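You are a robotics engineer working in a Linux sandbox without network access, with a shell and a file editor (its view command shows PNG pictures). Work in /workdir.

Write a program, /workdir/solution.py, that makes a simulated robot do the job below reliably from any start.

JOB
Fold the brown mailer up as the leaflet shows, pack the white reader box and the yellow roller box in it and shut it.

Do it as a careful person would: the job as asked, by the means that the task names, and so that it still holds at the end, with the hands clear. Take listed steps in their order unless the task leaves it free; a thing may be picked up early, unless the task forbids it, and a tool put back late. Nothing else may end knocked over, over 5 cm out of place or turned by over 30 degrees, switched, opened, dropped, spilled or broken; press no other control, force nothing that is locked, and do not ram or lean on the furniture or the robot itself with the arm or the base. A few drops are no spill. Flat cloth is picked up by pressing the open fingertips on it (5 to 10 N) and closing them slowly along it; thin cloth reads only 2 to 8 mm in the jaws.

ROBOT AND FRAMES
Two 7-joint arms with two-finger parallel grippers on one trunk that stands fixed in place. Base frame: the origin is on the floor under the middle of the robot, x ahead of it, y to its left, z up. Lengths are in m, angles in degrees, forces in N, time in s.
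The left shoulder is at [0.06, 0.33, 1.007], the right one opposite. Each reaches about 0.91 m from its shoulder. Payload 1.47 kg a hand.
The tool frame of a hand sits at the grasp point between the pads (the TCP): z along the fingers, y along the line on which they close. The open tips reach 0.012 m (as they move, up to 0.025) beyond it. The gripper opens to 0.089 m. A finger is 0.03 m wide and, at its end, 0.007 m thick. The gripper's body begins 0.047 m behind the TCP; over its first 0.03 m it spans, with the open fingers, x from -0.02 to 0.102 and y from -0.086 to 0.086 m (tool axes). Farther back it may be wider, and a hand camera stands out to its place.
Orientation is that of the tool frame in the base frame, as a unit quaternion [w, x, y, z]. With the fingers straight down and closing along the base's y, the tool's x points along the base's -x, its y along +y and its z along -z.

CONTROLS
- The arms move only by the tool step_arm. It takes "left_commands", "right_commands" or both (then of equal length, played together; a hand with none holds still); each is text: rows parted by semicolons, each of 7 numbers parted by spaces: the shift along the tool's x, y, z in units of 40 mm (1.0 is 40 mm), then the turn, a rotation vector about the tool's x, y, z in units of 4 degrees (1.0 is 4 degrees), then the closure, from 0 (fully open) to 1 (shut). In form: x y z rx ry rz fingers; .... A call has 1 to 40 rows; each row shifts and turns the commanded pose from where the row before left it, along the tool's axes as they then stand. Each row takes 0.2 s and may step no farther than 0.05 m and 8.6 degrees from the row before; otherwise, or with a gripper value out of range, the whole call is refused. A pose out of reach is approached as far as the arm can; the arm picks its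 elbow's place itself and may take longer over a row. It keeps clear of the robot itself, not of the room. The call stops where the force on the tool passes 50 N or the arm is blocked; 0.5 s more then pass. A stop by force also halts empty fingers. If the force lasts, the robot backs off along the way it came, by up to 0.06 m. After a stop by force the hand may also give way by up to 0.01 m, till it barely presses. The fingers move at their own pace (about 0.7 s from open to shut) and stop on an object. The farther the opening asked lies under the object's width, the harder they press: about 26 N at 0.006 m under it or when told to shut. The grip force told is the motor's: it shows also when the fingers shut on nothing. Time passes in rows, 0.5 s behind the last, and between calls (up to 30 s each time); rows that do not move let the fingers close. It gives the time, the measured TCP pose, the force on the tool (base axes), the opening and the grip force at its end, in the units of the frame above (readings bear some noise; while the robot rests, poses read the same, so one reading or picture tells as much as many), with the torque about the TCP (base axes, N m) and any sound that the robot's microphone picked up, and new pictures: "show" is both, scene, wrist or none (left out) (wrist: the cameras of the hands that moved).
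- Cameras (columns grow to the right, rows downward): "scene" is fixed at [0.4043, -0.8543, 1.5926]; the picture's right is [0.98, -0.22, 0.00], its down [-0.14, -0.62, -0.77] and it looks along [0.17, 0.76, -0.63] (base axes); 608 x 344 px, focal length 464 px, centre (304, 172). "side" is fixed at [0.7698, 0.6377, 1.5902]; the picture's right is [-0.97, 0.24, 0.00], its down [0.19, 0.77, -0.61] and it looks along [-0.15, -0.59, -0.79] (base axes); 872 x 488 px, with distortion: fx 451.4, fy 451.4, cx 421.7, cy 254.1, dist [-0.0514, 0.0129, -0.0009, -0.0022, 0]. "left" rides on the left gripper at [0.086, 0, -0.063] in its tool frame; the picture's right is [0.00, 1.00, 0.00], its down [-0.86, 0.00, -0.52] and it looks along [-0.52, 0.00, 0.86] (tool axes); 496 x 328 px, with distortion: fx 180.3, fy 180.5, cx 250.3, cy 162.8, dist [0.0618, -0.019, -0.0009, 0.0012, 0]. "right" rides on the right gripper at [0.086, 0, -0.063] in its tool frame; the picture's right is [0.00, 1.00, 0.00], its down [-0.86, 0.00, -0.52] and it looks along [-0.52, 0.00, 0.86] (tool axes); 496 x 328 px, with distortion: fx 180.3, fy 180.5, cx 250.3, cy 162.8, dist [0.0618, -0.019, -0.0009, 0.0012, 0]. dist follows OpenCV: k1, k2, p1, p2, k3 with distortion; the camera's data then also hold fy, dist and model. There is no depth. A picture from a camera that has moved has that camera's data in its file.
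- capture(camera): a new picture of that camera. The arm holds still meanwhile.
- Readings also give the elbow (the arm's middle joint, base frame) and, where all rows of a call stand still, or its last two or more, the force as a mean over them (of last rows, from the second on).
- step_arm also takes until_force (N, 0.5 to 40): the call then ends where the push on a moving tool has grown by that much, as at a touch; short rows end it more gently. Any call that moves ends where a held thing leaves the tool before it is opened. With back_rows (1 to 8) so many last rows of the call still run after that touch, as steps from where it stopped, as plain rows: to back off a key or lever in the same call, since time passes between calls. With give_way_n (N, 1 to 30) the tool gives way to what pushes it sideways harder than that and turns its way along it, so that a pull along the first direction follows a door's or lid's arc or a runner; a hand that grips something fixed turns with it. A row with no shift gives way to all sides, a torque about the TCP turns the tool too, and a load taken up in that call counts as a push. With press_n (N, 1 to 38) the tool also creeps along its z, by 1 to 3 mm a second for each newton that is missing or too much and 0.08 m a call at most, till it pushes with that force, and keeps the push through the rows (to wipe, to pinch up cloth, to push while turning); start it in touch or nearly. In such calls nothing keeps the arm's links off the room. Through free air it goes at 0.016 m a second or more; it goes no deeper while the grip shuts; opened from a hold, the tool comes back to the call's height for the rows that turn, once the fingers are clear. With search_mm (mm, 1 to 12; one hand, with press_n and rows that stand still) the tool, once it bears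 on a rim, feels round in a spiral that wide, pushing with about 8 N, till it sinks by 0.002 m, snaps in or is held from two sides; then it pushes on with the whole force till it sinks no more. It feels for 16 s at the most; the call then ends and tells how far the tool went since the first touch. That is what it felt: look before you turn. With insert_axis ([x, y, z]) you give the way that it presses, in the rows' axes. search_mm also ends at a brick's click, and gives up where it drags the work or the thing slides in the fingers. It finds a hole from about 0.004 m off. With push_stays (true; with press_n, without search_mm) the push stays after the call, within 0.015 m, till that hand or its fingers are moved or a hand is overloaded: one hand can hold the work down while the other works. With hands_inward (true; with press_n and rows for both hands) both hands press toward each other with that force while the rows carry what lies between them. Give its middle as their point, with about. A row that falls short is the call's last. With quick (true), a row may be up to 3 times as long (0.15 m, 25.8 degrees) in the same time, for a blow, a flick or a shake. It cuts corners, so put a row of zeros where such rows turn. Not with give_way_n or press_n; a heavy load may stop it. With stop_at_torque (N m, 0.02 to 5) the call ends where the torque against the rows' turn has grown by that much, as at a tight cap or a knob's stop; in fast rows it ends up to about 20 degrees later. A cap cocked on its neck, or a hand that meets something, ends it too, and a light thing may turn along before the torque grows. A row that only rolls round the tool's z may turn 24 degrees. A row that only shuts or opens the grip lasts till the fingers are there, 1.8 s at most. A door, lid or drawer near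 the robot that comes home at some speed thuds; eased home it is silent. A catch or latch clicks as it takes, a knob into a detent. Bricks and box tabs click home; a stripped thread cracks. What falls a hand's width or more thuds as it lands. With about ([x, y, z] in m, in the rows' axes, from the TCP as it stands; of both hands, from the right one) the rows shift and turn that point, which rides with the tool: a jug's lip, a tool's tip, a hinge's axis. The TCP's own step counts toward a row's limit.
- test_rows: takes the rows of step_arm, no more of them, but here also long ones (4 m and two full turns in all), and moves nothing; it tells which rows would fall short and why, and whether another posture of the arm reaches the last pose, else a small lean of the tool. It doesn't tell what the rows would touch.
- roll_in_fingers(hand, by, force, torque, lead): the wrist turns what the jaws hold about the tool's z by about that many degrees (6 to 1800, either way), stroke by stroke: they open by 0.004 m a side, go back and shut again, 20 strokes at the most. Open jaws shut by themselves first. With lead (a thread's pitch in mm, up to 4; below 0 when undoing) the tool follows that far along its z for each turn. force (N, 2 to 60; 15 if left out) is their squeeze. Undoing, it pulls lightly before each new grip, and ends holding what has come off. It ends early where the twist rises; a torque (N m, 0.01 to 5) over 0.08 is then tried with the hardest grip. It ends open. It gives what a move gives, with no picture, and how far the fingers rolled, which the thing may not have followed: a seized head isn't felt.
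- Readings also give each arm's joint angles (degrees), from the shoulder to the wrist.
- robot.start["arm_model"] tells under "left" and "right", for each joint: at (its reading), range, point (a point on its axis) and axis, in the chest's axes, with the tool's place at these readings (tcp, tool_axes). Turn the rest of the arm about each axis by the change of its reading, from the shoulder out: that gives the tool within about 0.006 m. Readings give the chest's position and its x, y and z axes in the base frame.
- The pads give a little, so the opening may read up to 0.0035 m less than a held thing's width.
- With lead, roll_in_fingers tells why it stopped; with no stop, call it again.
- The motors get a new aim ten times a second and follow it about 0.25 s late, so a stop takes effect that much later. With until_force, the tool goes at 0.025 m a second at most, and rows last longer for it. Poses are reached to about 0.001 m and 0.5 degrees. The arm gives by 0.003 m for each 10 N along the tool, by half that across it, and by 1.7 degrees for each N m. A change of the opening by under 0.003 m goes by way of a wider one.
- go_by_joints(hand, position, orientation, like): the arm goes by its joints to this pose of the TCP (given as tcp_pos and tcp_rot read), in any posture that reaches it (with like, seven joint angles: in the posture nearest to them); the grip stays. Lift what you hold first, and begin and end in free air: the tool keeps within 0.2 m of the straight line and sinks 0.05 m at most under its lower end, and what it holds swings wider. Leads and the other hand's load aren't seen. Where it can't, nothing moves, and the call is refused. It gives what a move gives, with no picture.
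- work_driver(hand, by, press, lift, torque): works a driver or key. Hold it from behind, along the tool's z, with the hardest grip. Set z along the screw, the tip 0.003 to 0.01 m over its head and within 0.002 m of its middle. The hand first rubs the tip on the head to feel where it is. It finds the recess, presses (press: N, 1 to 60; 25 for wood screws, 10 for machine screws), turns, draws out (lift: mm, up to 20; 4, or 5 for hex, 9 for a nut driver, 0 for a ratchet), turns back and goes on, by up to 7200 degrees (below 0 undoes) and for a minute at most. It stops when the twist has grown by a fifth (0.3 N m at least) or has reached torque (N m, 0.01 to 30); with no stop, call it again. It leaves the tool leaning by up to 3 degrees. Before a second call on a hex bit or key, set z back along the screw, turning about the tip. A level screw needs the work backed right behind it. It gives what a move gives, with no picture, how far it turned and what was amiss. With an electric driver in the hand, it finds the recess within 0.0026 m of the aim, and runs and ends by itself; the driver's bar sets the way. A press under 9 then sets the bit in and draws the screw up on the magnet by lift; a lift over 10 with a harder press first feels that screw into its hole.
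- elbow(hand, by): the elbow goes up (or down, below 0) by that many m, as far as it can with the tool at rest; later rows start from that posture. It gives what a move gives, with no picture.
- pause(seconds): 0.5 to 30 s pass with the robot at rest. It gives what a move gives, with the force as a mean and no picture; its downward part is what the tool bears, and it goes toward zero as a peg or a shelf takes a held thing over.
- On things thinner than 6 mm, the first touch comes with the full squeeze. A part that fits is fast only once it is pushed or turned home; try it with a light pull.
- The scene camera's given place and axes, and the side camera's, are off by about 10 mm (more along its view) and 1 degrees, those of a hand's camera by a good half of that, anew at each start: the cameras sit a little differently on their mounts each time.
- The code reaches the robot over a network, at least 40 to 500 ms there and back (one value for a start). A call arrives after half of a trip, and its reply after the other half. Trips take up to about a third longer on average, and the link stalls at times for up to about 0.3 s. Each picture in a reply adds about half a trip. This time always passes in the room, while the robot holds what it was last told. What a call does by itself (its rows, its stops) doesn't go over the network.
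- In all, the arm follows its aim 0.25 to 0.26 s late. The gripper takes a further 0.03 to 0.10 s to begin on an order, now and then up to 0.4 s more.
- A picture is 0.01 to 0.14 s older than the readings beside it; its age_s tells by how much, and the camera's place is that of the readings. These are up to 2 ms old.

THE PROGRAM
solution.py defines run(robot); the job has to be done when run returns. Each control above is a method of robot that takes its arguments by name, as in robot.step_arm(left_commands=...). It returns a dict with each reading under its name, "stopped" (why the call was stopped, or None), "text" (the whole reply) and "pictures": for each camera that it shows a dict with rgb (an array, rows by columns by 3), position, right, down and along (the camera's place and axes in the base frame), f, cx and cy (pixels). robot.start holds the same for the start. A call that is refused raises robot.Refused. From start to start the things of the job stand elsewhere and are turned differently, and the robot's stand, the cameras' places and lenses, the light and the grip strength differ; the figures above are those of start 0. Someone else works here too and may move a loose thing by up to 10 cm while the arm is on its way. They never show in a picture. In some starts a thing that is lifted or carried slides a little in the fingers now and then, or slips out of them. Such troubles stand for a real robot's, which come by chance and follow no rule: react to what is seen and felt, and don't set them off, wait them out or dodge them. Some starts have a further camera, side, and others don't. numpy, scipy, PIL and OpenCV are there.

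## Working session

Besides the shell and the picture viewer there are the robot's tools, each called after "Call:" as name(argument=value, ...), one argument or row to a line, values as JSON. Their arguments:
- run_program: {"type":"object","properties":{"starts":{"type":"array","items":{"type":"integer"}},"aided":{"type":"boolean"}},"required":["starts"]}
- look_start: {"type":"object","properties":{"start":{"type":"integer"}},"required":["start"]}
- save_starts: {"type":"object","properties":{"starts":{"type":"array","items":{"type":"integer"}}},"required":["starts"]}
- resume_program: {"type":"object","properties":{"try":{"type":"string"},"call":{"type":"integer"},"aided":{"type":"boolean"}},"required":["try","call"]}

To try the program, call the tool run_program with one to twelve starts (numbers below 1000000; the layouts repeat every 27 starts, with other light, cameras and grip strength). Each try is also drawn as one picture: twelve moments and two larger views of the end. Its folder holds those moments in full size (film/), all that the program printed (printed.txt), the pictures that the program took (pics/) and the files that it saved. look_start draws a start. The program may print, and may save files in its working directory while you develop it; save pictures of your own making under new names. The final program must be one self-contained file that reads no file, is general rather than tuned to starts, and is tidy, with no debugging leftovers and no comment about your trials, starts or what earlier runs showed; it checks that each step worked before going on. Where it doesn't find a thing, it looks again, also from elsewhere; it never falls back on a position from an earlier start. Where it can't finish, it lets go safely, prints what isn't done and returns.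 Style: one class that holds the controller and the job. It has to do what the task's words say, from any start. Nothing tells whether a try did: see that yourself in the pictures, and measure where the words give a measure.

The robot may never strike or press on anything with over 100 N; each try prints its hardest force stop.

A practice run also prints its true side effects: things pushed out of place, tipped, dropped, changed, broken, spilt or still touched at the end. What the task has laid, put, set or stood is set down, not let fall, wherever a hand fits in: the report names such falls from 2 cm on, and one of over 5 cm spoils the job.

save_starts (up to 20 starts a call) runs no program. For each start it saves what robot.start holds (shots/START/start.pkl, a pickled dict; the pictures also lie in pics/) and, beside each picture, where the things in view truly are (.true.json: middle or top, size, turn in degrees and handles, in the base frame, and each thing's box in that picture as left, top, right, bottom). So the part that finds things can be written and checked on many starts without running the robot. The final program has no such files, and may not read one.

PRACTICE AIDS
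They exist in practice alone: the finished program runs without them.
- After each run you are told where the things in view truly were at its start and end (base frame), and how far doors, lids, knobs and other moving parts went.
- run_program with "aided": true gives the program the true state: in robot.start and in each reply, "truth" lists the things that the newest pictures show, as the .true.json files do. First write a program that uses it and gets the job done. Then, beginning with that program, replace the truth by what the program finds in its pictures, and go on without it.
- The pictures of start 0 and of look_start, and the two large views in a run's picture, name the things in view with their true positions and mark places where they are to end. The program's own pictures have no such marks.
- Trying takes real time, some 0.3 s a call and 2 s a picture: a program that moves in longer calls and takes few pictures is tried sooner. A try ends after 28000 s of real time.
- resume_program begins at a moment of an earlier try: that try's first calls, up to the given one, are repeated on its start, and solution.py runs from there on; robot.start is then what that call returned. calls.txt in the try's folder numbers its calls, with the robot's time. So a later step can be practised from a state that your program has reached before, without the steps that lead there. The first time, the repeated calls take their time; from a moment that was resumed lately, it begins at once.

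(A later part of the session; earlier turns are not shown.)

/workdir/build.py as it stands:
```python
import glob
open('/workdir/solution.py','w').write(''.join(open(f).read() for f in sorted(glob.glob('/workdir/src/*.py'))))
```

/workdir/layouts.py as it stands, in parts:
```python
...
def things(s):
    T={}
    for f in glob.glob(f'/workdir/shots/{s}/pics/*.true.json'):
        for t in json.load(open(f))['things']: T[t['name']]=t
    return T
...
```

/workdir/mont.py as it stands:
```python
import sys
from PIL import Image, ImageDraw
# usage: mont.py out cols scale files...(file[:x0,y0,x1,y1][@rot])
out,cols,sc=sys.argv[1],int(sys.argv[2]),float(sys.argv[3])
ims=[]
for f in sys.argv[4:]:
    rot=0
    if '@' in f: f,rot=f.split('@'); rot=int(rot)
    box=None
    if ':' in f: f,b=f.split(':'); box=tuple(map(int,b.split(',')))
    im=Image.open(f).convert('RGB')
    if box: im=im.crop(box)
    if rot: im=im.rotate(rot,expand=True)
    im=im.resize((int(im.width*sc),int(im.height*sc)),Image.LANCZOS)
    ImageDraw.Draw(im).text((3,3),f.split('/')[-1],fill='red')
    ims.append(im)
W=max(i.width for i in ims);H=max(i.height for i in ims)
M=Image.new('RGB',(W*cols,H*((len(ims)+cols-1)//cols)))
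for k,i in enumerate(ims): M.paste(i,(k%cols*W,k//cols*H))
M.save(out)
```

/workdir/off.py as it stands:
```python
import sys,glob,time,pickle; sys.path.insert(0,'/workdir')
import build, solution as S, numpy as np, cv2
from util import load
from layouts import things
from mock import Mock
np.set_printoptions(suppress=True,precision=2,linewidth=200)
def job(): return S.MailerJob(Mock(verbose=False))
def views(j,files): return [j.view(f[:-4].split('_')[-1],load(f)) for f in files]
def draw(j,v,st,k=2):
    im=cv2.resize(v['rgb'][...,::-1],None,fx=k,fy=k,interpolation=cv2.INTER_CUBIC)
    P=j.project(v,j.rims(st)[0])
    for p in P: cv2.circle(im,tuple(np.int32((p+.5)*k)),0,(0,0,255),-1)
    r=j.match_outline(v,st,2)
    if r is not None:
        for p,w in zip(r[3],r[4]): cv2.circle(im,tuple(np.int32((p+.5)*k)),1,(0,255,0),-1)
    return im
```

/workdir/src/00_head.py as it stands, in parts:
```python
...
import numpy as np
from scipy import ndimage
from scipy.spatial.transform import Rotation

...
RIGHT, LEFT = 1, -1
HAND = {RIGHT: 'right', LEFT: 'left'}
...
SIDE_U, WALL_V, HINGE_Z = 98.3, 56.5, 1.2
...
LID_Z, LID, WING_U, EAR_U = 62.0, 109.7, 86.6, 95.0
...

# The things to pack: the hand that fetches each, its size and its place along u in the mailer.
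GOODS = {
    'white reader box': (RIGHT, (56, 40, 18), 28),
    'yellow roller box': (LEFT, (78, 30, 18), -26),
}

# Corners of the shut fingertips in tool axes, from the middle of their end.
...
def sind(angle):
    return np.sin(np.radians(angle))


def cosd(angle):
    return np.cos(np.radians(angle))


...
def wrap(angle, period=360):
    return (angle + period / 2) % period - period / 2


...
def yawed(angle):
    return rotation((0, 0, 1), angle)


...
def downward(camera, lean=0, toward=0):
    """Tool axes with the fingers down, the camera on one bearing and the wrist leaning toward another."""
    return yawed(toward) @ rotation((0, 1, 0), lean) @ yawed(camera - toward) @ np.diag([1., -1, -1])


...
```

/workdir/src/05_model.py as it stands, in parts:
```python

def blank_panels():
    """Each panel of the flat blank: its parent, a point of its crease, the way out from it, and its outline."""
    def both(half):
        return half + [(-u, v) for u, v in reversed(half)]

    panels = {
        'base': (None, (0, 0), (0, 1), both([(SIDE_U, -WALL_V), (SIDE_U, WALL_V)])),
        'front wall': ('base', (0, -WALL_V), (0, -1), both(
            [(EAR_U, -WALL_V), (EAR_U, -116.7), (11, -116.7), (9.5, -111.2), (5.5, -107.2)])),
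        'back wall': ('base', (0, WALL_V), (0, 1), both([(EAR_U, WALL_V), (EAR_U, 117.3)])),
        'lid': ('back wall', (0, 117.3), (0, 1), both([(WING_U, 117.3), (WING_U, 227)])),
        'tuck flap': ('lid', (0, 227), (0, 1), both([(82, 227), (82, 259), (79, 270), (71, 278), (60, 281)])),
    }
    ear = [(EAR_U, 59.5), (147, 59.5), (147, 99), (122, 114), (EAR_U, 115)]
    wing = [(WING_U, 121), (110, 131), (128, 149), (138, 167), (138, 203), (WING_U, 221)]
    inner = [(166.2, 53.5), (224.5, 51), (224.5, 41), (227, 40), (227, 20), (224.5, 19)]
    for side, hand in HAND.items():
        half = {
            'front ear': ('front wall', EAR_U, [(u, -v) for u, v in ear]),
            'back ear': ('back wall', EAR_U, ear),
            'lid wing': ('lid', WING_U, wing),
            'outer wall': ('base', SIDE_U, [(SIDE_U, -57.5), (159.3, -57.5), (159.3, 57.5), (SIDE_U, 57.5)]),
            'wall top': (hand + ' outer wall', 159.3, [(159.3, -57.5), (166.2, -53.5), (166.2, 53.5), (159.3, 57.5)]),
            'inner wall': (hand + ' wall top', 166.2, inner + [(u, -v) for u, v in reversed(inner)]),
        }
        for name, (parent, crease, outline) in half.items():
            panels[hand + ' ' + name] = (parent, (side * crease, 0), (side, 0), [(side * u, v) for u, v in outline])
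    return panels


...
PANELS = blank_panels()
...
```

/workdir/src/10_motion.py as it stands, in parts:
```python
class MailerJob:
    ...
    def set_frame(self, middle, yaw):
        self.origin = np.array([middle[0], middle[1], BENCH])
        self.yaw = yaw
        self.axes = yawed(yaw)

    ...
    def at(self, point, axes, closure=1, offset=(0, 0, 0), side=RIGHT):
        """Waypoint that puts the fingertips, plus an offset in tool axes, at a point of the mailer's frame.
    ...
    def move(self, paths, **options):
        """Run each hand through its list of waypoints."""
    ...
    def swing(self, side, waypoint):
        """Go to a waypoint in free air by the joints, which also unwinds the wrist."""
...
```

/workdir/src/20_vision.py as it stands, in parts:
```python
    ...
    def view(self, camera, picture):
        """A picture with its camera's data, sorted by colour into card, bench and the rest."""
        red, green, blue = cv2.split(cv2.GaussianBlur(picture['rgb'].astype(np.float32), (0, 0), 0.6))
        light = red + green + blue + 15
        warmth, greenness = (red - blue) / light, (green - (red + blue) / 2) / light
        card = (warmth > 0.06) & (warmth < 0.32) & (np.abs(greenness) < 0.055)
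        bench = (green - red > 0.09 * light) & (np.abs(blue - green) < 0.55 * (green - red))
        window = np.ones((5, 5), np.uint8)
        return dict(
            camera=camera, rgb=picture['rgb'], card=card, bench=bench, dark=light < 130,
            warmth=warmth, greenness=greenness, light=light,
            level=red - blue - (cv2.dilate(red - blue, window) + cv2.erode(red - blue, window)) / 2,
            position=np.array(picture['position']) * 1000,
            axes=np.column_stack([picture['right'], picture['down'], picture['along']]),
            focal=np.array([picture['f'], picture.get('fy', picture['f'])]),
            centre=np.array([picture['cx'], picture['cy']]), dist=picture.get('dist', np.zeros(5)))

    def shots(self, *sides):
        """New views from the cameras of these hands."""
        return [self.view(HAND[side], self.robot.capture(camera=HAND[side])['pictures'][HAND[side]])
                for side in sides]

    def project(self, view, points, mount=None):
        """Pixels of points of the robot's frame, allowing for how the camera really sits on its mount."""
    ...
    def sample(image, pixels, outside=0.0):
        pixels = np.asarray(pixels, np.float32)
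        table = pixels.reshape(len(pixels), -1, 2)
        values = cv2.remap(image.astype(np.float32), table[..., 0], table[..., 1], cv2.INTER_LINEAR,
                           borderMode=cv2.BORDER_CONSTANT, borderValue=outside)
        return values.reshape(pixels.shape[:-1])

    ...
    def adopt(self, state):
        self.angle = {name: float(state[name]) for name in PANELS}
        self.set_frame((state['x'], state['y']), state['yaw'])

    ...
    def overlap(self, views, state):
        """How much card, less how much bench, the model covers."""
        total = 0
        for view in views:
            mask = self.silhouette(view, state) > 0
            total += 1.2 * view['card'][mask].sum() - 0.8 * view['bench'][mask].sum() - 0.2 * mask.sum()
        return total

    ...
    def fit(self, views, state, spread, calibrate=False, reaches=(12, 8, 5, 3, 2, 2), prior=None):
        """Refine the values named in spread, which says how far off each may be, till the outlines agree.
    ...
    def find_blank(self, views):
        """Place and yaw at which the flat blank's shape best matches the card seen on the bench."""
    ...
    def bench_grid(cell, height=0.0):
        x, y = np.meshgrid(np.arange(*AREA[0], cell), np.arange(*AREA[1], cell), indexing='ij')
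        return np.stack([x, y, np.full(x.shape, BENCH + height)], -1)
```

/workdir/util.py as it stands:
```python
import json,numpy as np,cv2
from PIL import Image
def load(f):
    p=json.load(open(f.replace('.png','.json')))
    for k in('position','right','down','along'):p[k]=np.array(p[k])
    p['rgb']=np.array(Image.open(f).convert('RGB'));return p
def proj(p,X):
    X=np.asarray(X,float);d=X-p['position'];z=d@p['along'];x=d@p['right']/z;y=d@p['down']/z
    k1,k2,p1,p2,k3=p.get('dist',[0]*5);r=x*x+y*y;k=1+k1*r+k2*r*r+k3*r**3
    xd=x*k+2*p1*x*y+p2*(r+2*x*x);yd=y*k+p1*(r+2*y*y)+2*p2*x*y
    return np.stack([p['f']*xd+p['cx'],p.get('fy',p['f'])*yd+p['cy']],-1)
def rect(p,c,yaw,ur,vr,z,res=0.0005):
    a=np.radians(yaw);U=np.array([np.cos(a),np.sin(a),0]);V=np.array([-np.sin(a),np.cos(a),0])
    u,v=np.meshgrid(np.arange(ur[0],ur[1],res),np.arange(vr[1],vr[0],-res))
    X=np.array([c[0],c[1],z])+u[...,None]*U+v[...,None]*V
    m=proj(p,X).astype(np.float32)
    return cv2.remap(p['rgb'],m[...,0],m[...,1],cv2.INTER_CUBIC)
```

View /workdir/v/a.png

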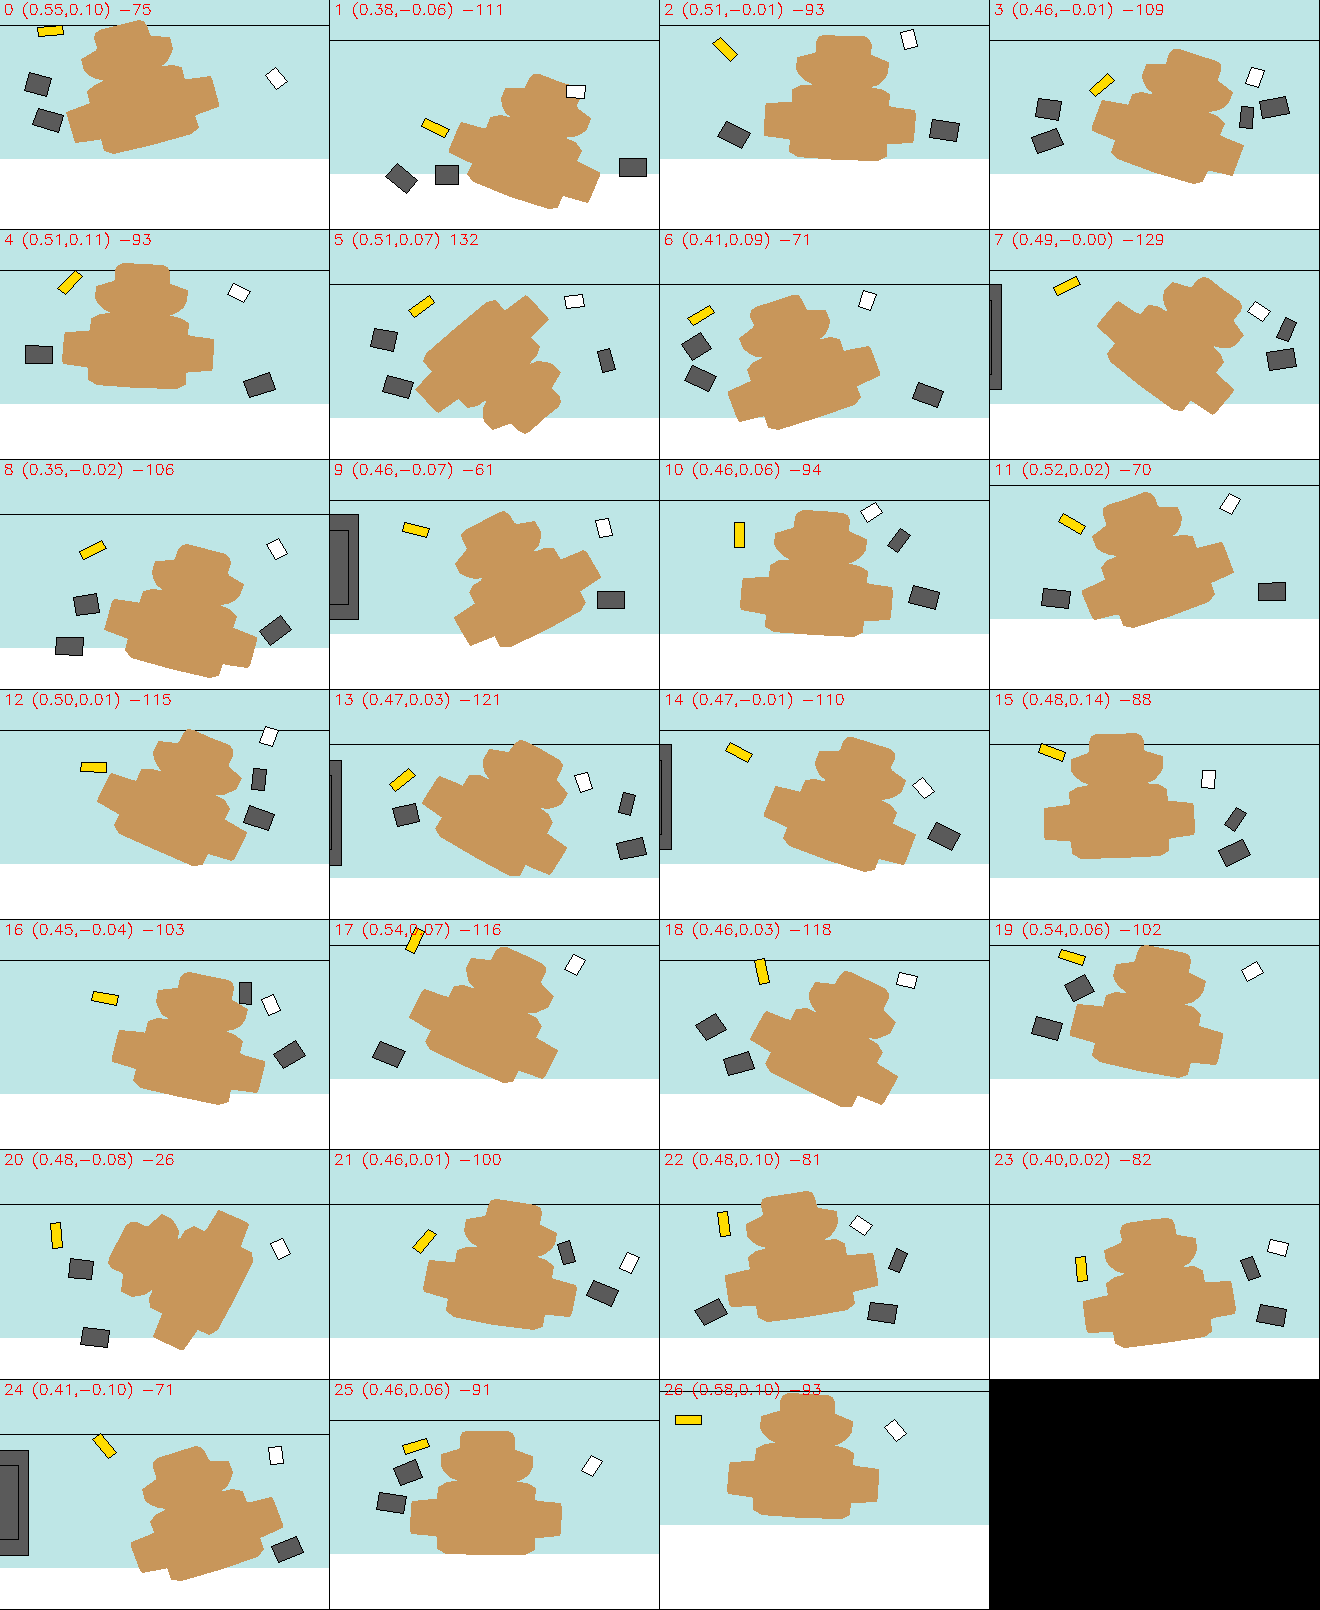

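```bash
cd /workdir && python mont.py v/b.png 3 0.85 $(ls runs/042_start1/pics/00[1-9]_right.png | head -3) $(ls runs/042_start13/pics/00[1-9]_right.png | head -3) $(ls runs/042_start13/pics/00[1-9]_left.png | head -3) && python -c "
from layouts import things
for s in (13,):
  for n,t in things(s).items():
    if 'mailer ' not in n: print(s,n,t.get('centre'),t.get('size'),t.get('yaw'))
"; ls runs/042_start13/pics/*.png
```

```text
13 brown mailer [0.469, 0.032, 0.742] [0.196, 0.113, 0.003] -121.0
13 white reader box [0.608, -0.239, 0.749] [0.056, 0.04, 0.018] 18.0
13 yellow roller box [0.616, 0.311, 0.749] [0.078, 0.03, 0.018] 131.0
13 cover sheet [0.51, 0.57, 0.776] [0.34, 0.152, 0.003] 0.0
13 sheet rest [0.51, 0.57, 0.757] [0.24, 0.09, 0.035] 0.0
13 short divider [0.41, 0.87, 0.756] [0.136, 0.003, 0.022] -90.0
13 divider rack [0.395, 0.87, 0.746] [0.12, 0.112, 0.013] -90.0
13 green display box [0.394, -0.383, 0.749] [0.082, 0.056, 0.018] -77.0
13 blue battery [0.538, -0.371, 0.749] [0.038, 0.068, 0.018] -103.0
13 spare printer module [0.503, 0.299, 0.756] [0.071, 0.06, 0.032] -77.0
runs/042_start13/pics/000_left.png
runs/042_start13/pics/000_right.png
runs/042_start13/pics/000_scene.png
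runs/042_start13/pics/000_side.png
runs/042_start13/pics/005_left.png
runs/042_start13/pics/005_right.png
runs/042_start13/pics/006_left.png
runs/042_start13/pics/006_right.png
runs/042_start13/pics/007_left.png
runs/042_start13/pics/007_right.png
runs/042_start13/pics/009_left.png
runs/042_start13/pics/009_right.png
runs/042_start13/pics/009_scene.png
```

View /workdir/v/b.png

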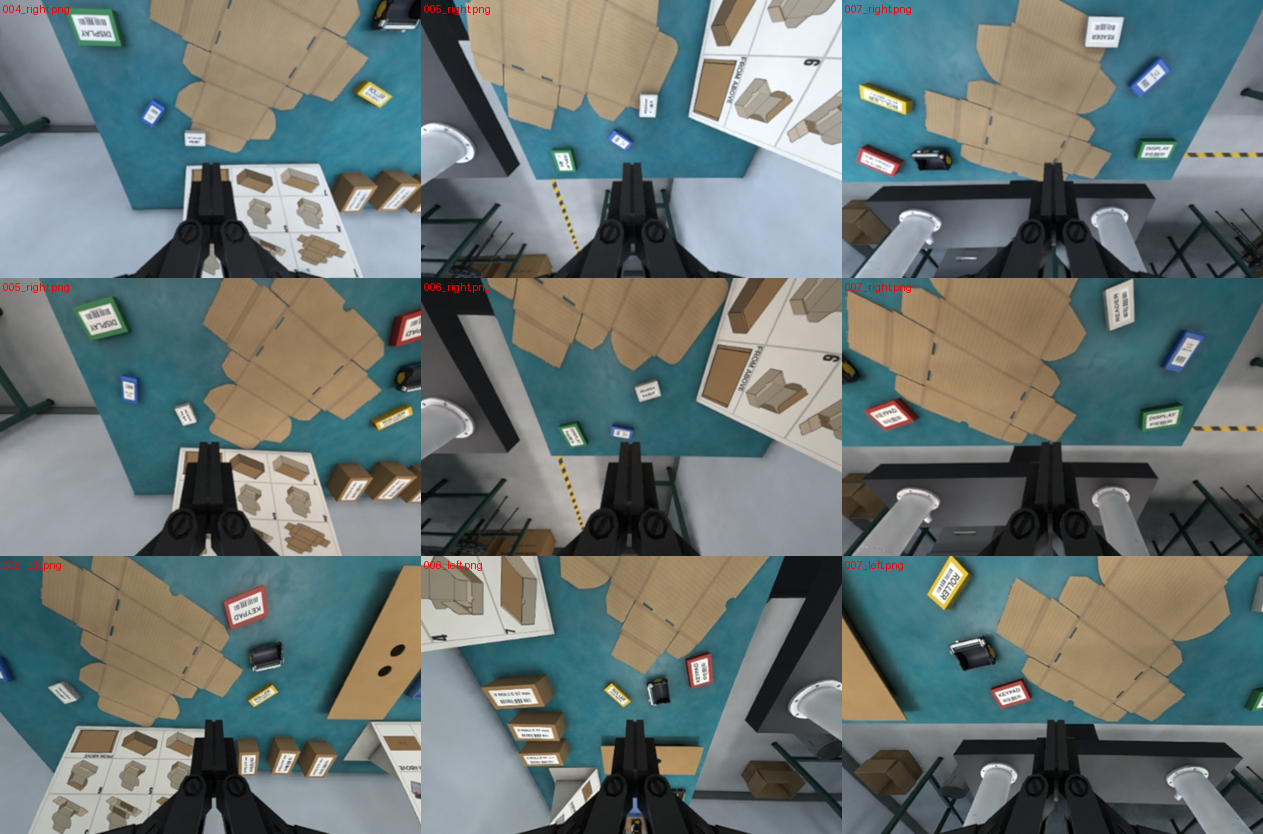

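```bash
cd /workdir && cat > /tmp/t.py <<'E'
from off import *
j=job(); st,j.mount=pickle.load(open('/tmp/cal13.pkl','rb'))
V=views(j,sorted(glob.glob('runs/042_start13/pics/00[4-9]_[lr]*.png')))
g=j.bench_grid(3,0); tiles=[]
for v in V[:4]:
    px=j.project(v,g).astype(np.float32); tiles.append(cv2.remap(v['rgb'][...,::-1].copy(),px[...,0],px[...,1],1)[::-1,::-1])
cv2.imwrite('v/b.png',np.vstack([np.hstack(tiles[:2]),np.hstack(tiles[2:])]))
E
PYTHONPATH=. python /tmp/t.py; python mont.py v/c.png 2 1 runs/042_start13/pics/000_scene.png shots/13/pics/*scene.png; ls shots/13/pics
```

```text
000_left.json
000_left.png
000_left.true.json
000_right.json
000_right.png
000_right.true.json
000_scene.json
000_scene.png
000_scene.true.json
000_side.json
000_side.png
000_side.true.jsonTraceback (most recent call last):
  File "/tmp/t.py", line 1, in <module>
    from off import *
  File "/workdir/off.py", line 2, in <module>
    import build, solution as S, numpy as np, cv2
  File "/workdir/solution.py", line 7, in <module>
    import cv2
ModuleNotFoundError: No module named 'cv2'
```

View /workdir/v/b.png

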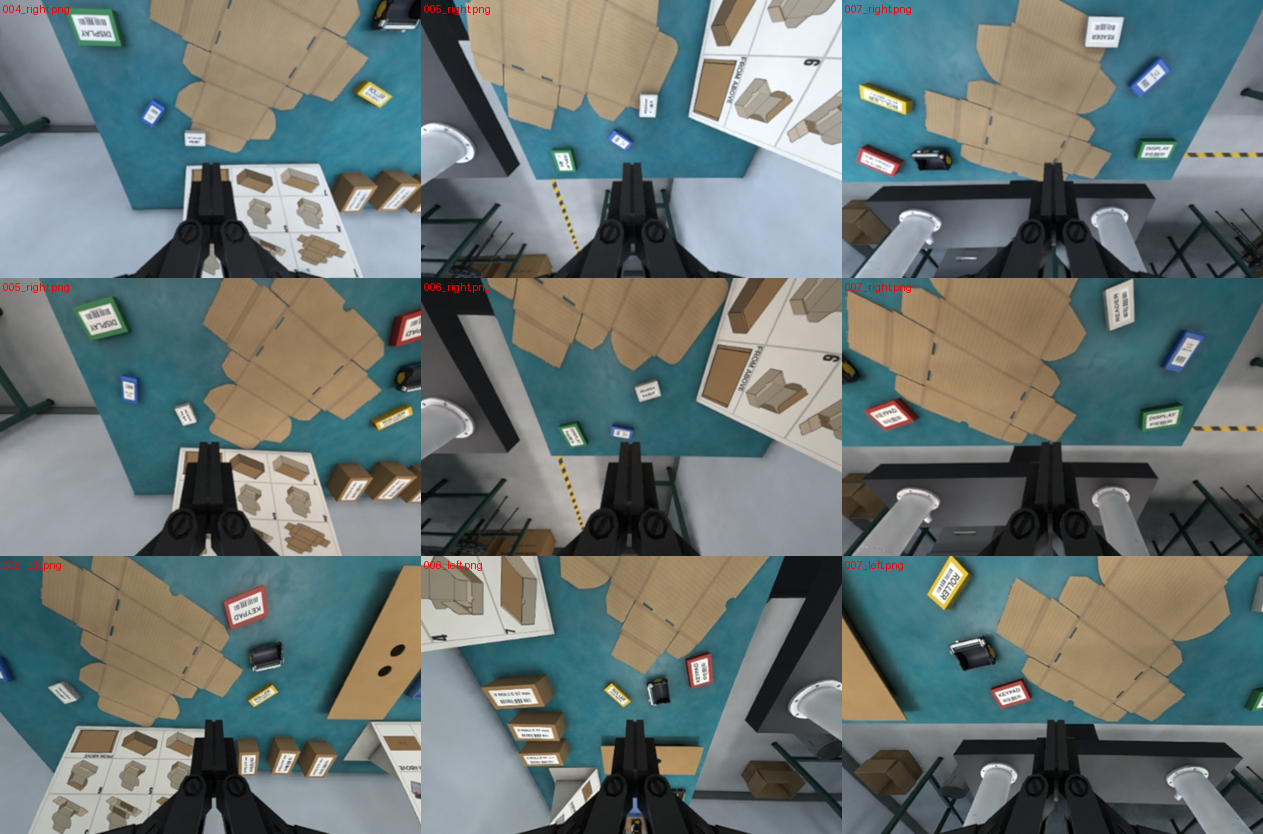

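View /workdir/runs/042_start13/pics/000_scene.png

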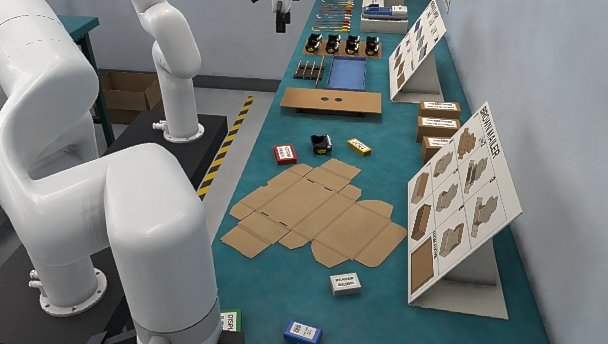

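```bash
cd /workdir; grep -l "^edge" runs/0[23]*/printed.txt | tail -3; f=$(grep -l "^edge" runs/0[23]*/printed.txt | tail -1); cut -c1-170 $f | grep -v "^like\|^SEE\|^LOC" | head -90
```

```text
runs/026_start25/printed.txt
runs/027_start25/printed.txt
runs/030_start25/printed.txt
hold left [-15.3  24.2   7.1] [-0.6 -1.  28.8]
edge [  35.  -117.2   -0.6] [  1.5 -10.4   1.7]
lift [ 1.8 -6.9  3.3] [59.9]
over [  5.1 -14.5  16. ] [150.5, -37.3]
free [77.7, -25.3, 25.6]
hold left [-205.4    0.1    3.5] [ 1.9 -2.2 24.5]
under [-0.1  0.  -0.3] [None, 0.1]
over [ 3.1  4.1 16.5] [140.9, 1.9, None, 0.1, -0.0, -6.6, None]
free [None, None, -0.6, 0.1, -2.6, None]
joints right [25.7, 3.6, -11.4, 126.8, 16.8, 48.1, 92.9] [230.3  40.4 129.3] 77.6
   (left the tool: again)
hold left [-49.1 -41.7   6.8] [ 1.  -0.6 20.9]
STOP stopped in row 9 (right hand): the force on the tool passed its limit at 50 N (the readings are from after the stop); the commanded pose is now the measured one
```

```bash
cd /workdir && for r in 027 030 033 034 035 036 037 038; do echo "== $r"; cut -c1-190 runs/${r}_start25/printed.txt | grep -v "^like\|^SEE\|^LOC\|^joints" | head -40; done | head -150
```

```text
== 027
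edge tip [-240.4   -5.     1.4] op 0.0 F [-6.   0.6  0.6] [0.0, -0.1, 0.1, 78.3, None, 69.1, 66.4]
(2, 21, 2) tip [-236.3   -4.9   23.1] op 0.0 F [-10.   -1.    2.4] [-0.0, 10.0, 10.5, 78.3, None, 69.1, 66.4]
(23, 42, 3) tip [-223.2   -5.    44.1] op 0.0 F [-7.9 -2.4  5.4] [-0.1, 13.9, 30.5, 78.3, 78.8, 69.1, 66.4]
(44, 60, 3) tip [-206.    -4.7   56.7] op 0.0 F [-2.4 -0.5  2.8] [-0.0, 13.4, 51.6, 78.3, 78.8, 69.1, 66.4]
free tip [-239.2  -29.3   13.1] op 0.0 F [-0.  -1.1 -0.9] [0.4, 1.1, 23.0, 78.3, None, 69.1, 66.4]
90 tip [-172.4  -30.7   53.2] op 0.0 F [-0.5 -1.4  1.1] [5.6, 11.5, 81.2, 78.3, 78.8, 69.1, 66.4]
opened tip [-202.6  -30.8   51.4] op 65.6 F [-0.8 -0.8  0.3] [4.3, 9.1, 88.7, 78.3, 78.8, 69.1, 66.4]
(5, 46, 5) tip [-139.3  -30.2   76.4] op 65.6 F [0.6 0.4 0.4] [0.2, -0.5, 49.8, 78.3, 78.8, 69.1, 66.4]
(50, 86, 5) tip [-90.6 -30.5  58.8] op 65.6 F [ 1.3  0.4 -0.2] [0.2, -0.5, 49.8, 78.3, 78.7, 69.1, 66.4]
120 tip [-77.7 -30.6  42.9] op 44.5 F [ 0.3 -0.3 -0.4] [0.2, -0.5, 49.8, 85.8, 78.7, 69.2, 66.4]
150 tip [-87.1 -30.3  34.4] op 26.3 F [ 0.2  0.2 -0.2] [0.2, -0.5, 49.8, 85.6, 78.7, 69.2, 66.4]
180 tip [-94.8 -30.8  29.6] op 9.5 F [-0.5 -1.2 -0.3] [0.2, -0.5, 49.8, 86.0, 78.7, 69.2, 66.4]
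pinch tip [-94.2 -30.2  29.8] op 5.2 F [-1.4  0.2  0.1] [0.2, -0.5, 49.8, 89.3, 78.7, 69.2, 66.4]
open tip [-94.2 -30.4  29.8] op 27.2 F [ 1.2  0.1 -0.2] [0.2, -0.5, 49.8, 78.3, 78.7, 69.2, 66.4]
== 030
hold left [-15.3  24.2   7.1] [-0.6 -1.  28.8]
edge [  35.  -117.2   -0.6] [  1.5 -10.4   1.7]
lift [ 1.8 -6.9  3.3] [59.9]
over [  5.1 -14.5  16. ] [150.5, -37.3]
free [77.7, -25.3, 25.6]
hold left [-205.4    0.1    3.5] [ 1.9 -2.2 24.5]
under [-0.1  0.  -0.3] [None, 0.1]
over [ 3.1  4.1 16.5] [140.9, 1.9, None, 0.1, -0.0, -6.6, None]
free [None, None, -0.6, 0.1, -2.6, None]
   (left the tool: again)
hold left [-49.1 -41.7   6.8] [ 1.  -0.6 20.9]
STOP stopped in row 9 (right hand): the force on the tool passed its limit at 50 N (the readings are from after the stop); the commanded pose is now the measured one
== 033
pinched [95.   7.1 30.5] [ 1.3 -0.1  0.3] [90.4, 90.3, 90.8, 63.6, 37.6]
mid [91.5  7.2 30.2] [ 2.2  3.6 20.6] [-1.1  1.2  8.6] [94.4, 94.2, 91.4, 63.8, 37.6]
dragged [92.5  5.9 28.1] [ 1.9  5.5 27.7] [93.1, 93.0, 91.6, 66.5, None]
up tip [-108.6  -30.5  107.3] op 0.1 F [-0.8  0.3 -0.5] [ 2.5 -0.9 25.5] [88.5, 4.4, 3.8, 89.5, None, 92.4, None]
45 tip [-77.4 -30.8  88. ] op 0.1 F [-2.8 -0.8  1.1] [ 2.2 -2.4 26. ] [90.4, 36.4, 12.9, 89.9, 90.0, 92.4, None]
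90 tip [-87.7 -30.4  64.5] op 62.2 F [ 2.2 -0.   3.1] [ 1.5 -2.7 27.5] [90.2, 68.2, 24.7, 89.9, 89.7, 92.4, None]
120 tip [-78.  -29.6  44.9] op 45.3 F [ 0.1 -0.8  3. ] [ 3.  -3.2 27. ] [90.2, 68.1, 53.2, 89.7, 89.8, 91.5, None]
   (left the tool: again)
150 tip [-86.1 -29.3  35.9] op 26.8 F [-0.4  1.3  2.1] [ 4.  -4.6 27.2] [90.4, 61.5, 86.3, 90.0, 90.0, 91.5, None]
180 tip [-94.6 -29.2  32.6] op 10.4 F [-1.   0.3  3.1] [ 2.3 -2.7 25.3] [90.4, 64.9, 112.8, 90.0, 90.0, 91.4, None]
pinch tip [-95.1 -29.1  32.2] op 9.2 F [-2.5 -0.8  3.9] [ 2.3 -2.9 25.2] [90.4, 64.9, 114.9, 89.9, 89.9, 91.4, None]
open tip [-94.9 -29.5  30.2] op 26.4 F [-0.6  0.7 -0.2] [ 3.8 -3.1 24. ] [89.8, 61.9, 105.6, 89.5, 89.5, 91.6, None]
== 034
pinched [95.5  6.6 30.7] [1.8 0.1 0.5] [89.9, 89.9, 90.8, 63.6, 37.6] 25.1 0.0025
mid [91.2  6.6 30. ] [ 2.1  0.7 21.6] [-0.6  0.7  9.7] [94.9, 94.7, 91.5, 63.9, 37.6] 25.6
dragged [92.6  5.3 28.3] [ 2.   3.9 26.7] [93.0, 92.9, 91.7, 66.1, None]
up tip [-109.7  -30.5  107. ] op 0.0 F [-0.1 -0.5 -0.3] [ 3.  -0.2 27.3] [87.9, 4.4, 3.8, 89.4, None, 92.4, None]
45 tip [-77.8 -30.3  88.1] op 0.0 F [-2.7 -0.4  0.9] [ 2.3 -2.1 26.7] [90.4, 35.4, 13.1, 89.9, 90.7, 92.4, None]
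90 tip [-88.4 -30.2  64.8] op 62.8 F [ 1.4 -1.   5.4] [ 2.1 -1.2 26.1] [88.7, 73.7, 19.5, 90.0, 90.6, 92.4, None]
   (left the tool: again)
120 tip [-77.6 -28.9  44.6] op 44.3 F [ 0.4 -0.3  3.1] [ 4.  -4.3 26.9] [90.3, 65.6, 54.9, 89.9, 89.9, 91.5, None]
150 tip [-86.2 -28.6  35.3] op 27.2 F [-0.1  1.9  4.7] [ 3.1 -3.8 25.6] [90.4, 66.3, 81.8, 89.9, 90.0, 91.5, None]
180 tip [-94.2 -28.5  31.2] op 10.9 F [-1.9 -0.4  5.1] [ 3.5 -3.9 27.3] [90.4, 65.8, 111.3, 89.9, 90.0, 91.4, None]
pinch tip [-95.1 -28.8  30.6] op 9.1 F [-1.9 -1.4  4.2] [ 4.2 -3.3 23.7] [90.3, 65.9, 114.0, 89.8, 89.8, 91.4, None]
== 035
pinched [95.2  7.  30.6] [ 0.7 -0.5  0.8] [90.0, 90.0, 90.6, 63.6, 37.2] 25.1 0.0029
dragged [93.5  2.6  8.7] [ 3.  -8.7 30.1] [-0.9  1.2 12.6] [91.1, 91.1, 92.4, 87.7, 37.3]
dragged [93.6  2.4  5.3] [ 4.4 -9.  38.3] [ 1.   2.7 11.3] [91.3, 91.3, 92.4, 91.6, 27.2]
STOP stopped in row 23 (left hand): the force on the tool passed its limit at 59 N (the readings are from after the stop); the commanded pose is now the measured one
== 036
(25, 30, 35, 40) tip [-201.7  -30.    63.2] op 0.0 F [-0.4 -0.6 -0.4] [ 5.  -9.5 38.9] [38.5, 1.2, 1.2, None, None, 92.4, 91.7]
(45, 50, 55) tip [-180.4  -29.8   86.8] op 0.0 F [-1.   0.8 -0.1] [ 5.3 -9.3 38.2] [53.7, 1.4, 1.3, None, None, 92.4, 91.7]
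(60, 65) tip [-165.9  -30.5   95.7] op 0.0 F [-0.1  0.8  0.2] [ 4.7 -7.9 37.9] [62.5, 2.1, 1.8, None, None, 92.4, 91.7]
(70, 75) tip [-153.2  -28.1  104.5] op 0.0 F [-10.5   1.7   3.9] [  4.7 -10.2  38.2] [61.8, 7.6, 8.3, None, None, 92.4, 91.7]
(80,) tip [-151.   -25.9  109.5] op 0.0 F [-27.5   0.4  11.8] [ 8.1 -9.  39.3] [57.4, 11.7, 13.5, None, None, 92.4, 91.7]
(85,) tip [-145.1  -24.4  114.2] op 0.0 F [-43.9   1.3  19.5] [11.9 -8.9 40.3] [56.0, 12.7, 15.6, 88.4, None, 92.4, None]
STOP stopped in row 2 (left hand): the force on the tool passed its limit at 60 N (the readings are from after the stop); the commanded pose is now the measured one
== 037
pinched [93.3  7.4 30.6] [ 2.1  0.7 -0.5] [91.8, 91.8, 90.6, 63.6, 37.2]
dragged [93.3  2.4  9.4] [ 4.3 -4.9 23.5] [-0.5  0.8 10.2] [91.4, 91.4, 92.4, 85.5, 37.3]
dragged [92.6  2.5  5.4] [  9.1 -11.1  39.8] [0.6 2.2 9.2] [92.0, 92.0, 92.4, 89.8, 31.2]
7]
right_still pressing with: 38
right_moment: [-0.24, 0.42, 0.06]
right_opening: 0.0029
right_grip_force: 25.1
right_joint angles: [29.9, 20.8, 6.9, 129.3, -19.7, 23.6, -126.4]
right_elbow: [0.189, -0.2479, 1.2596]
right joints allow a turn about the tool's z of: [360.0, -80.0]
chest position: [-0.0009, -0.0002, 1.0071]
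chest axes: [[1.0, 0.0, 0.0009], [0.0, 1.0, 0.0002], [-0.0009, -0.0002, 1.0]]
  ease [95.5 -1.1  6.2] [-3.8  4.1  0.4]
  ease [95.2 -0.6  6.2] [-1.9 -1.6  0.4]
  ease [94.3  3.7  8.4] [ 1.7 -0.5 -0.3]
eased [90.5, 90.3, 91.0, 88.8, 26.3]
landed [-89.7   2.3   5.5] [-0.7 -1.7 20.7] [92.4, 92.4, 90.7, None, 28.3]
locked [-90.7   2.6   5.4] [-3.7 -1.9 22. ] [94.7, 94.6, 90.8, None, 31.0]
up tip [109.6 -31.2 106.4] op 0.3 F [ 0.9  0.6 -0.4] [-2.2 -1.6 22.1] [88.2, 4.1, 3.5, 89.4, None, 91.2, None]
45 tip [ 78.5 -31.2  88.8] op 0.3 F [3.4 0.9 1.8] [-2.3 -0.9 22.1] [90.4, 33.8, 13.0, 90.0, 90.0, 91.2, None]
95 tip [ 90.6 -30.8  63.1] op 17.0 F [ 1.2 -3.7 13.1] [-3.  -0.4 20.5] [77.7, 96.4, 6.3, 88.9, 88.4, 91.2, None]
130 tip [ 88.2 -30.3  62.6] op 22.5 F [ 5.5 -8.3 24.7] [-2.5  0.1 21. ] [77.9, 97.8, 4.0, 88.9, 88.9, 91.2, None]
STOP stopped in row 3 (right hand): the force on the tool passed its limit at 59 N (the readings are from after the stop); the commanded pose is now the measured one
== 038
90 tip [ 86.9 -29.7  63. ] op 65.2 F [0.3 0.  0.9] [-1.5 -0.8 21.7] [88.1, 84.4, 9.8, 89.4, 89.4, 91.2, None]
120 tip [ 77.6 -29.4  43.7] op 43.7 F [ 0.8 -0.5  2.8] [-1.9 -0.8 22.5] [90.4, 99.6, 17.7, 90.0, 90.0, 91.2, None]
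   (left the tool: again)
150 tip [ 85.7 -29.   35.3] op 27.4 F [-1.1 -0.8  3.4] [-2.4 -1.6 21.8] [90.4, 99.4, 45.8, 90.0, 90.0, 91.2, None]
180 tip [ 90.6 -29.   32.7] op 19.2 F [-1.5 -2.5 11.4] [-1.5 -0.9 20.6] [89.1, 97.9, 62.9, 89.5, 89.4, 91.2, None]
pinch tip [ 90.6 -28.9  32.7] op 19.2 F [-2.4 -2.9 12. ] [-1.   0.4 21.4] [89.1, 97.5, 63.4, 89.5, 89.4, 91.2, None]
open tip [ 91.6 -29.7  28.4] op 23.5 F [-6.   1.3 -0.5] [-0.8 -1.7 21.6] [89.1, 96.0, 65.4, 89.5, 89.4, 91.2, None]
```

```bash
cd /workdir && python - <<'E'
import re
p='src/00_head.py'; s=open(p).read()
s=s.replace("from scipy import ndimage\n","from scipy import ndimage, sparse\nfrom scipy.sparse.csgraph import dijkstra\n")
s=s.replace('''# The things to pack: the hand that fetches each, its size and its place along u in the mailer.
GOODS = {
    'white reader box': (RIGHT, (56, 40, 18), 28),
    'yellow roller box': (LEFT, (78, 30, 18), -26),
}
''','''# The things to pack: the colour of each, its size and its place along u in the mailer.
GOODS = {
    'white reader box': ('white', (56, 40, 18), 27),
    'yellow roller box': ('yellow', (78, 30, 18), -26),
}
''')
s=s.replace('''def blank_panels''','''XX''')
s+='''

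def swung(angle, radius):
    """Distance out from its crease and height of a point on the outer face of a raised wall."""
    return radius * cosd(angle) + 1.3 * sind(angle), HINGE_Z + radius * sind(angle) - 1.3 * cosd(angle)


def on_lid(angle, u, length, inward=0.0):
    """Point of the lid, tipped forward from upright by the angle: so far from its crease and off its middle plane."""
    return np.array([u, WALL_V - length * sind(angle) - inward * cosd(angle),
                     LID_Z + length * cosd(angle) - inward * sind(angle)])
'''
open(p,'w').write(s)
p='src/05_model.py'; s=open(p).read()
s=s.replace("(128, 149), (138, 167), (138, 203)","(128, 148), (139, 167), (139, 203)")
open(p,'w').write(s)
p='src/20_vision.py'; s=open(p).read()
s=s.replace('''            camera=camera, rgb=picture['rgb'], card=card, bench=bench, dark=light < 130,
            warmth=warmth, greenness=greenness, light=light,
''','''            camera=camera, rgb=picture['rgb'], card=card, bench=bench, dark=light < 130,
            white=(np.abs(warmth) < 0.06) & (np.abs(greenness) < 0.03) & (light > 220),
            yellow=(warmth > 0.2) & (greenness > 0.06),
''')
open(p,'w').write(s)
E
head -c 300 src/05_model.py; tail -c 200 src/00_head.py
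cat > src/30_search.py <<'E'

    def climb(self, views, state):
        """Shift and turn the model for as long as it covers more card, in ever smaller steps."""
        best = self.overlap(views, state)
        for step in (48, 24, 12, 6):
            for _ in range(8):
                trials = [dict(state, x=state['x'] + step * x, y=state['y'] + step * y, yaw=state['yaw'] + step * yaw / 4)
                          for x, y, yaw in np.vstack([np.eye(3), -np.eye(3)])]
                scores = [self.overlap(views, trial) for trial in trials]
                if max(scores) <= best:
                    break
                best, state = max(scores), trials[int(np.argmax(scores))]
        return state

    def look(self, *folded):
        """Find the mailer again from where the hands are, and measure the named panels. Tells whether it has moved."""
        views, expected = self.shots(RIGHT, LEFT), self.state()
        spread = {name: 8 if name in folded else 2 for name in PANELS if name != 'base'}
        spread.update(x=8, y=8, yaw=3)
        for search in (False, True):
            state = self.climb(views, expected) if search else expected
            for name in folded:
                state = max((dict(state, **{name: angle}) for angle in np.arange(0, 121, 6)),
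                            key=lambda trial: self.overlap(views, trial) - 4 * abs(trial[name] - expected[name]))
            state, quality, _ = self.fit(views, state, spread)
            if quality > 0.8:
                break
        if quality < 0.6:
            raise RuntimeError('the mailer does not look as it should')
        self.adopt(state)
        shift = np.hypot(state['x'] - expected['x'], state['y'] - expected['y'])
        return shift > 5 or abs(state['yaw'] - expected['yaw']) > 2.5

    def check(self, **least):
        """Measure panels, named with underscores, and make sure that each is folded at least so far."""
        least = {name.replace('_', ' '): angle for name, angle in least.items()}
        self.look(*least)
        for name, angle in least.items():
            if self.angle[name] < angle:
                raise RuntimeError('the %s stands at only %.0f degrees' % (name, self.angle[name]))

    def survey(self):
        """Look at the bench from four sides. Finds the flat blank, and by it how the cameras sit on their mounts."""
        for middle, rise in (((450, 0), 0), ((480, 0), 50), ((450, 120), 30), ((450, -120), 30)):
            self.set_frame(middle, -90)
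            views = []
            for u, v, z, camera in ((170, 20, 300, -90), (170, 120, 300, -180), (130, 60, 250, 90), (110, 60, 190, 0)):
                stations = {side: self.at((u, v, z + rise), downward(camera), side=side) for side in HAND}
                if views:
                    self.move({side: [station] for side, station in stations.items()})
                else:
                    for side, station in stations.items():
                        self.swing(side, station)
                views += self.shots(RIGHT, LEFT)
            self.mount = {hand: np.zeros(6) for hand in HAND.values()}
            state = self.find_blank(views)
            if state:
                state, quality, _ = self.fit(views, state, dict(x=30, y=30, yaw=10), True, (20, 14, 10, 6, 4, 3, 2, 2))
                if quality > 0.88:
                    self.adopt(state)
                    return views
        raise RuntimeError('no flat blank is in sight')

    def find_box(self, name, views):
        """Middle, yaw and size, as it lies, of one of the things to pack, or None."""
        colour, (length, width, height), _ = GOODS[name]
        best = (1.35, None)
        for size in ((length, width, height), (length, height, width)):
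            grid = self.bench_grid(2, size[2] / 2)
            layers = []
            for view in views:
                pixels = self.project(view, grid)
                layers.append([self.sample(mask, pixels) for mask in
                               (view[colour], view['white'] | view['yellow'], view['card'] | view['bench'], ~view['dark'])])
            own, light, ground, seen = np.sum(layers, 0)
            clear = np.max([layer[2] for layer in layers], 0)
            inside = ((np.minimum(2.5 * own, light) - ground) / np.maximum(seen, 0.5)).astype(np.float32)
            for yaw in range(0, 180, 5):
                core, outer = (self.rectangle(np.array(size[:2]) + margin, yaw) for margin in (0, 14))
                ring = outer - self.rectangle(np.array(size[:2]) + 4, yaw)
                score = cv2.filter2D(inside, -1, core / core.sum()) + cv2.filter2D(clear, -1, ring / ring.sum())
                cell = np.unravel_index(score.argmax(), score.shape)
                if score[cell] > best[0]:
                    best = score[cell], dict(middle=grid[cell], yaw=yaw, size=size, score=score[cell])
        return best[1]

    @staticmethod
    def rectangle(size, yaw):
        """A turned rectangle on a grid of 2 mm."""
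        cells = np.moveaxis(np.mgrid[-60:61:2, -60:61:2], 0, -1) @ yawed(yaw)[:2, :2]
        return np.clip((size / 2 - np.abs(cells)) / 2 + 0.5, 0, 1).prod(-1).astype(np.float32)
E
cat > /tmp/t.py <<'E'
import sys; sys.path.insert(0,'/workdir')
from off import *
for s in (1,2,5,13):
    j=job(); st,j.mount=pickle.load(open(f'/tmp/cal{s}.pkl','rb'))
    V=views(j,sorted(glob.glob(f'runs/042_start{s}/pics/00[4-9]_[lr]*.png'))); T=things(s)
    for n in S.GOODS:
        t=time.time(); b=j.find_box(n,V); print(s,n,b,T[n]['centre'],T[n]['yaw'],'%.1f'%(time.time()-t))
        for k in range(8):
            b=j.find_box(n,V[k:k+1])
            if b: print('   ',k,b['middle']-np.array(T[n]['centre'])*1000,S.wrap(b['yaw']-T[n]['yaw'],180),'%.2f'%b['score'],end=';')
        print()
E
python /tmp/t.py
```

```text
def blank_panels():
    """Each panel of the flat blank: its parent, a point of its crease, the way out from it, and its outline."""
    def both(half):
        return half + [(-u, v) for u, v in reversed(half)]

    panels = {
        'base': (None, (0, 0), (0, 1), both([(SIDE_U, -WALL_V), (SIDE_Ur from its crease and off its middle plane."""
    return np.array([u, WALL_V - length * sind(angle) - inward * cosd(angle),
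                     LID_Z + length * cosd(angle) - inward * sind(angle)])
1 white reader box {'middle': array([ 612., -216.,  749.]), 'yaw': 85, 'size': (56, 40, 18), 'score': np.float32(1.8957924)} [0.61, -0.215, 0.752] 88.0 4.0
    0 [102.  45.   8.] 2.0 1.66;    1 [220. 717.  -3.] -3.0 1.60;    2 [206. 535.  -3.] 7.0 1.58;    3 [ 2. -1. -3.] 2.0 1.68;    4 [-348.  777.    8.] 2.0 1.39;    5 [ 0. -1. -3.] 2.0 1.81;    6 [150.  85.   8.] 52.0 1.65;    7 [102.  49.   8.] 2.0 1.68;
1 yellow roller box None [0.493, 0.211, 0.749] 64.0 3.9

2 white reader box {'middle': array([ 998., -142.,  749.]), 'yaw': 30, 'size': (56, 40, 18), 'score': np.float32(1.7823498)} [0.779, -0.224, 0.749] 12.0 3.9
    0 [129. -28.  11.] -42.0 1.69;    1 [219. 744.  11.] -12.0 1.55;    2 [219. 598.   0.] -12.0 1.70;    3 [129. -20.  11.] -27.0 1.70;    4 [-617.  790.   11.] -57.0 1.40;    5 [-601. -390.    0.] 33.0 1.45;    6 [181. -82.  11.] -52.0 1.67;    7 [-7.  0.  0.] -2.0 1.55;
2 yellow roller box None [0.747, 0.332, 0.749] -137.0 4.0

5 white reader box {'middle': array([ 678., -212.,  749.]), 'yaw': 100, 'size': (56, 40, 18), 'score': np.float32(1.8183732)} [0.675, -0.211, 0.749] -83.0 3.9
    0 [127.  69.  11.] 58.0 1.68;    1 [ 81. 169.  11.] -7.0 1.75;    2 [185. 729.   0.] -12.0 1.57;    3 [135.  77.  11.] 78.0 1.71;    4 [-397.  195.   11.] -47.0 1.40;    5 [-273. -209.   11.] 83.0 1.43;    6 [ 83. 139.  11.] -7.0 1.75;    7 [143. 535.  11.] -47.0 1.72;
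5 yellow roller box None [0.659, 0.252, 0.749] 127.0 4.0
    1 [-15. -16.   6.] -2.0 1.56;    7 [-11. -24.   6.] -2.0 1.49;
13 white reader box {'middle': array([ 878., -288.,  760.]), 'yaw': 170, 'size': (56, 18, 40), 'score': np.float32(1.8404853)} [0.608, -0.239, 0.749] 18.0 4.3
    0 [124.  69.  11.] 72.0 1.68;    1 [168. -29.  11.] -28.0 1.69;    2 [252. 703.   0.] 67.0 1.56;    3 [162. -35.  11.] -43.0 1.70;    4 [-306.  611.   11.] 72.0 1.39;    5 [-2. -1.  0.] -3.0 1.66;    6 [124.  55.  11.] 72.0 1.70;    7 [124.  53.  11.] 72.0 1.70;
13 yellow roller box None [0.616, 0.311, 0.749] 131.0 3.7
    1 [-14. -21.   6.] -1.0 1.54;
```

```bash
cd /workdir && cat > /tmp/t.py <<'E'
import sys; sys.path.insert(0,'/workdir')
from off import *
rows=[]
for s in (1,2,5,13):
    j=job(); st,j.mount=pickle.load(open(f'/tmp/cal{s}.pkl','rb'))
    V=views(j,sorted(glob.glob(f'runs/042_start{s}/pics/00[4-9]_[lr]*.png'))); T=things(s); row=[]
    for n,ks in zip(S.GOODS,((3,5),(0,4))):
        for k in ks:
            v=V[k]; p=j.project(v,np.array(T[n]['centre'])*1000)
            cls=np.zeros_like(v['rgb']); cls[v['bench']]=(0,120,120); cls[v['card']]=(150,90,40); cls[v['white']]=255; cls[v['yellow']]=(255,255,0)
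            for im in (v['rgb'],cls): row.append(cv2.resize(cv2.getRectSubPix(im,(64,64),tuple(map(float,p))),None,fx=2.5,fy=2.5,interpolation=0)[...,::-1])
    rows.append(np.hstack(row))
cv2.imwrite('v/b.png',np.vstack(rows))
E
python /tmp/t.py
```

```text
(no output)
```

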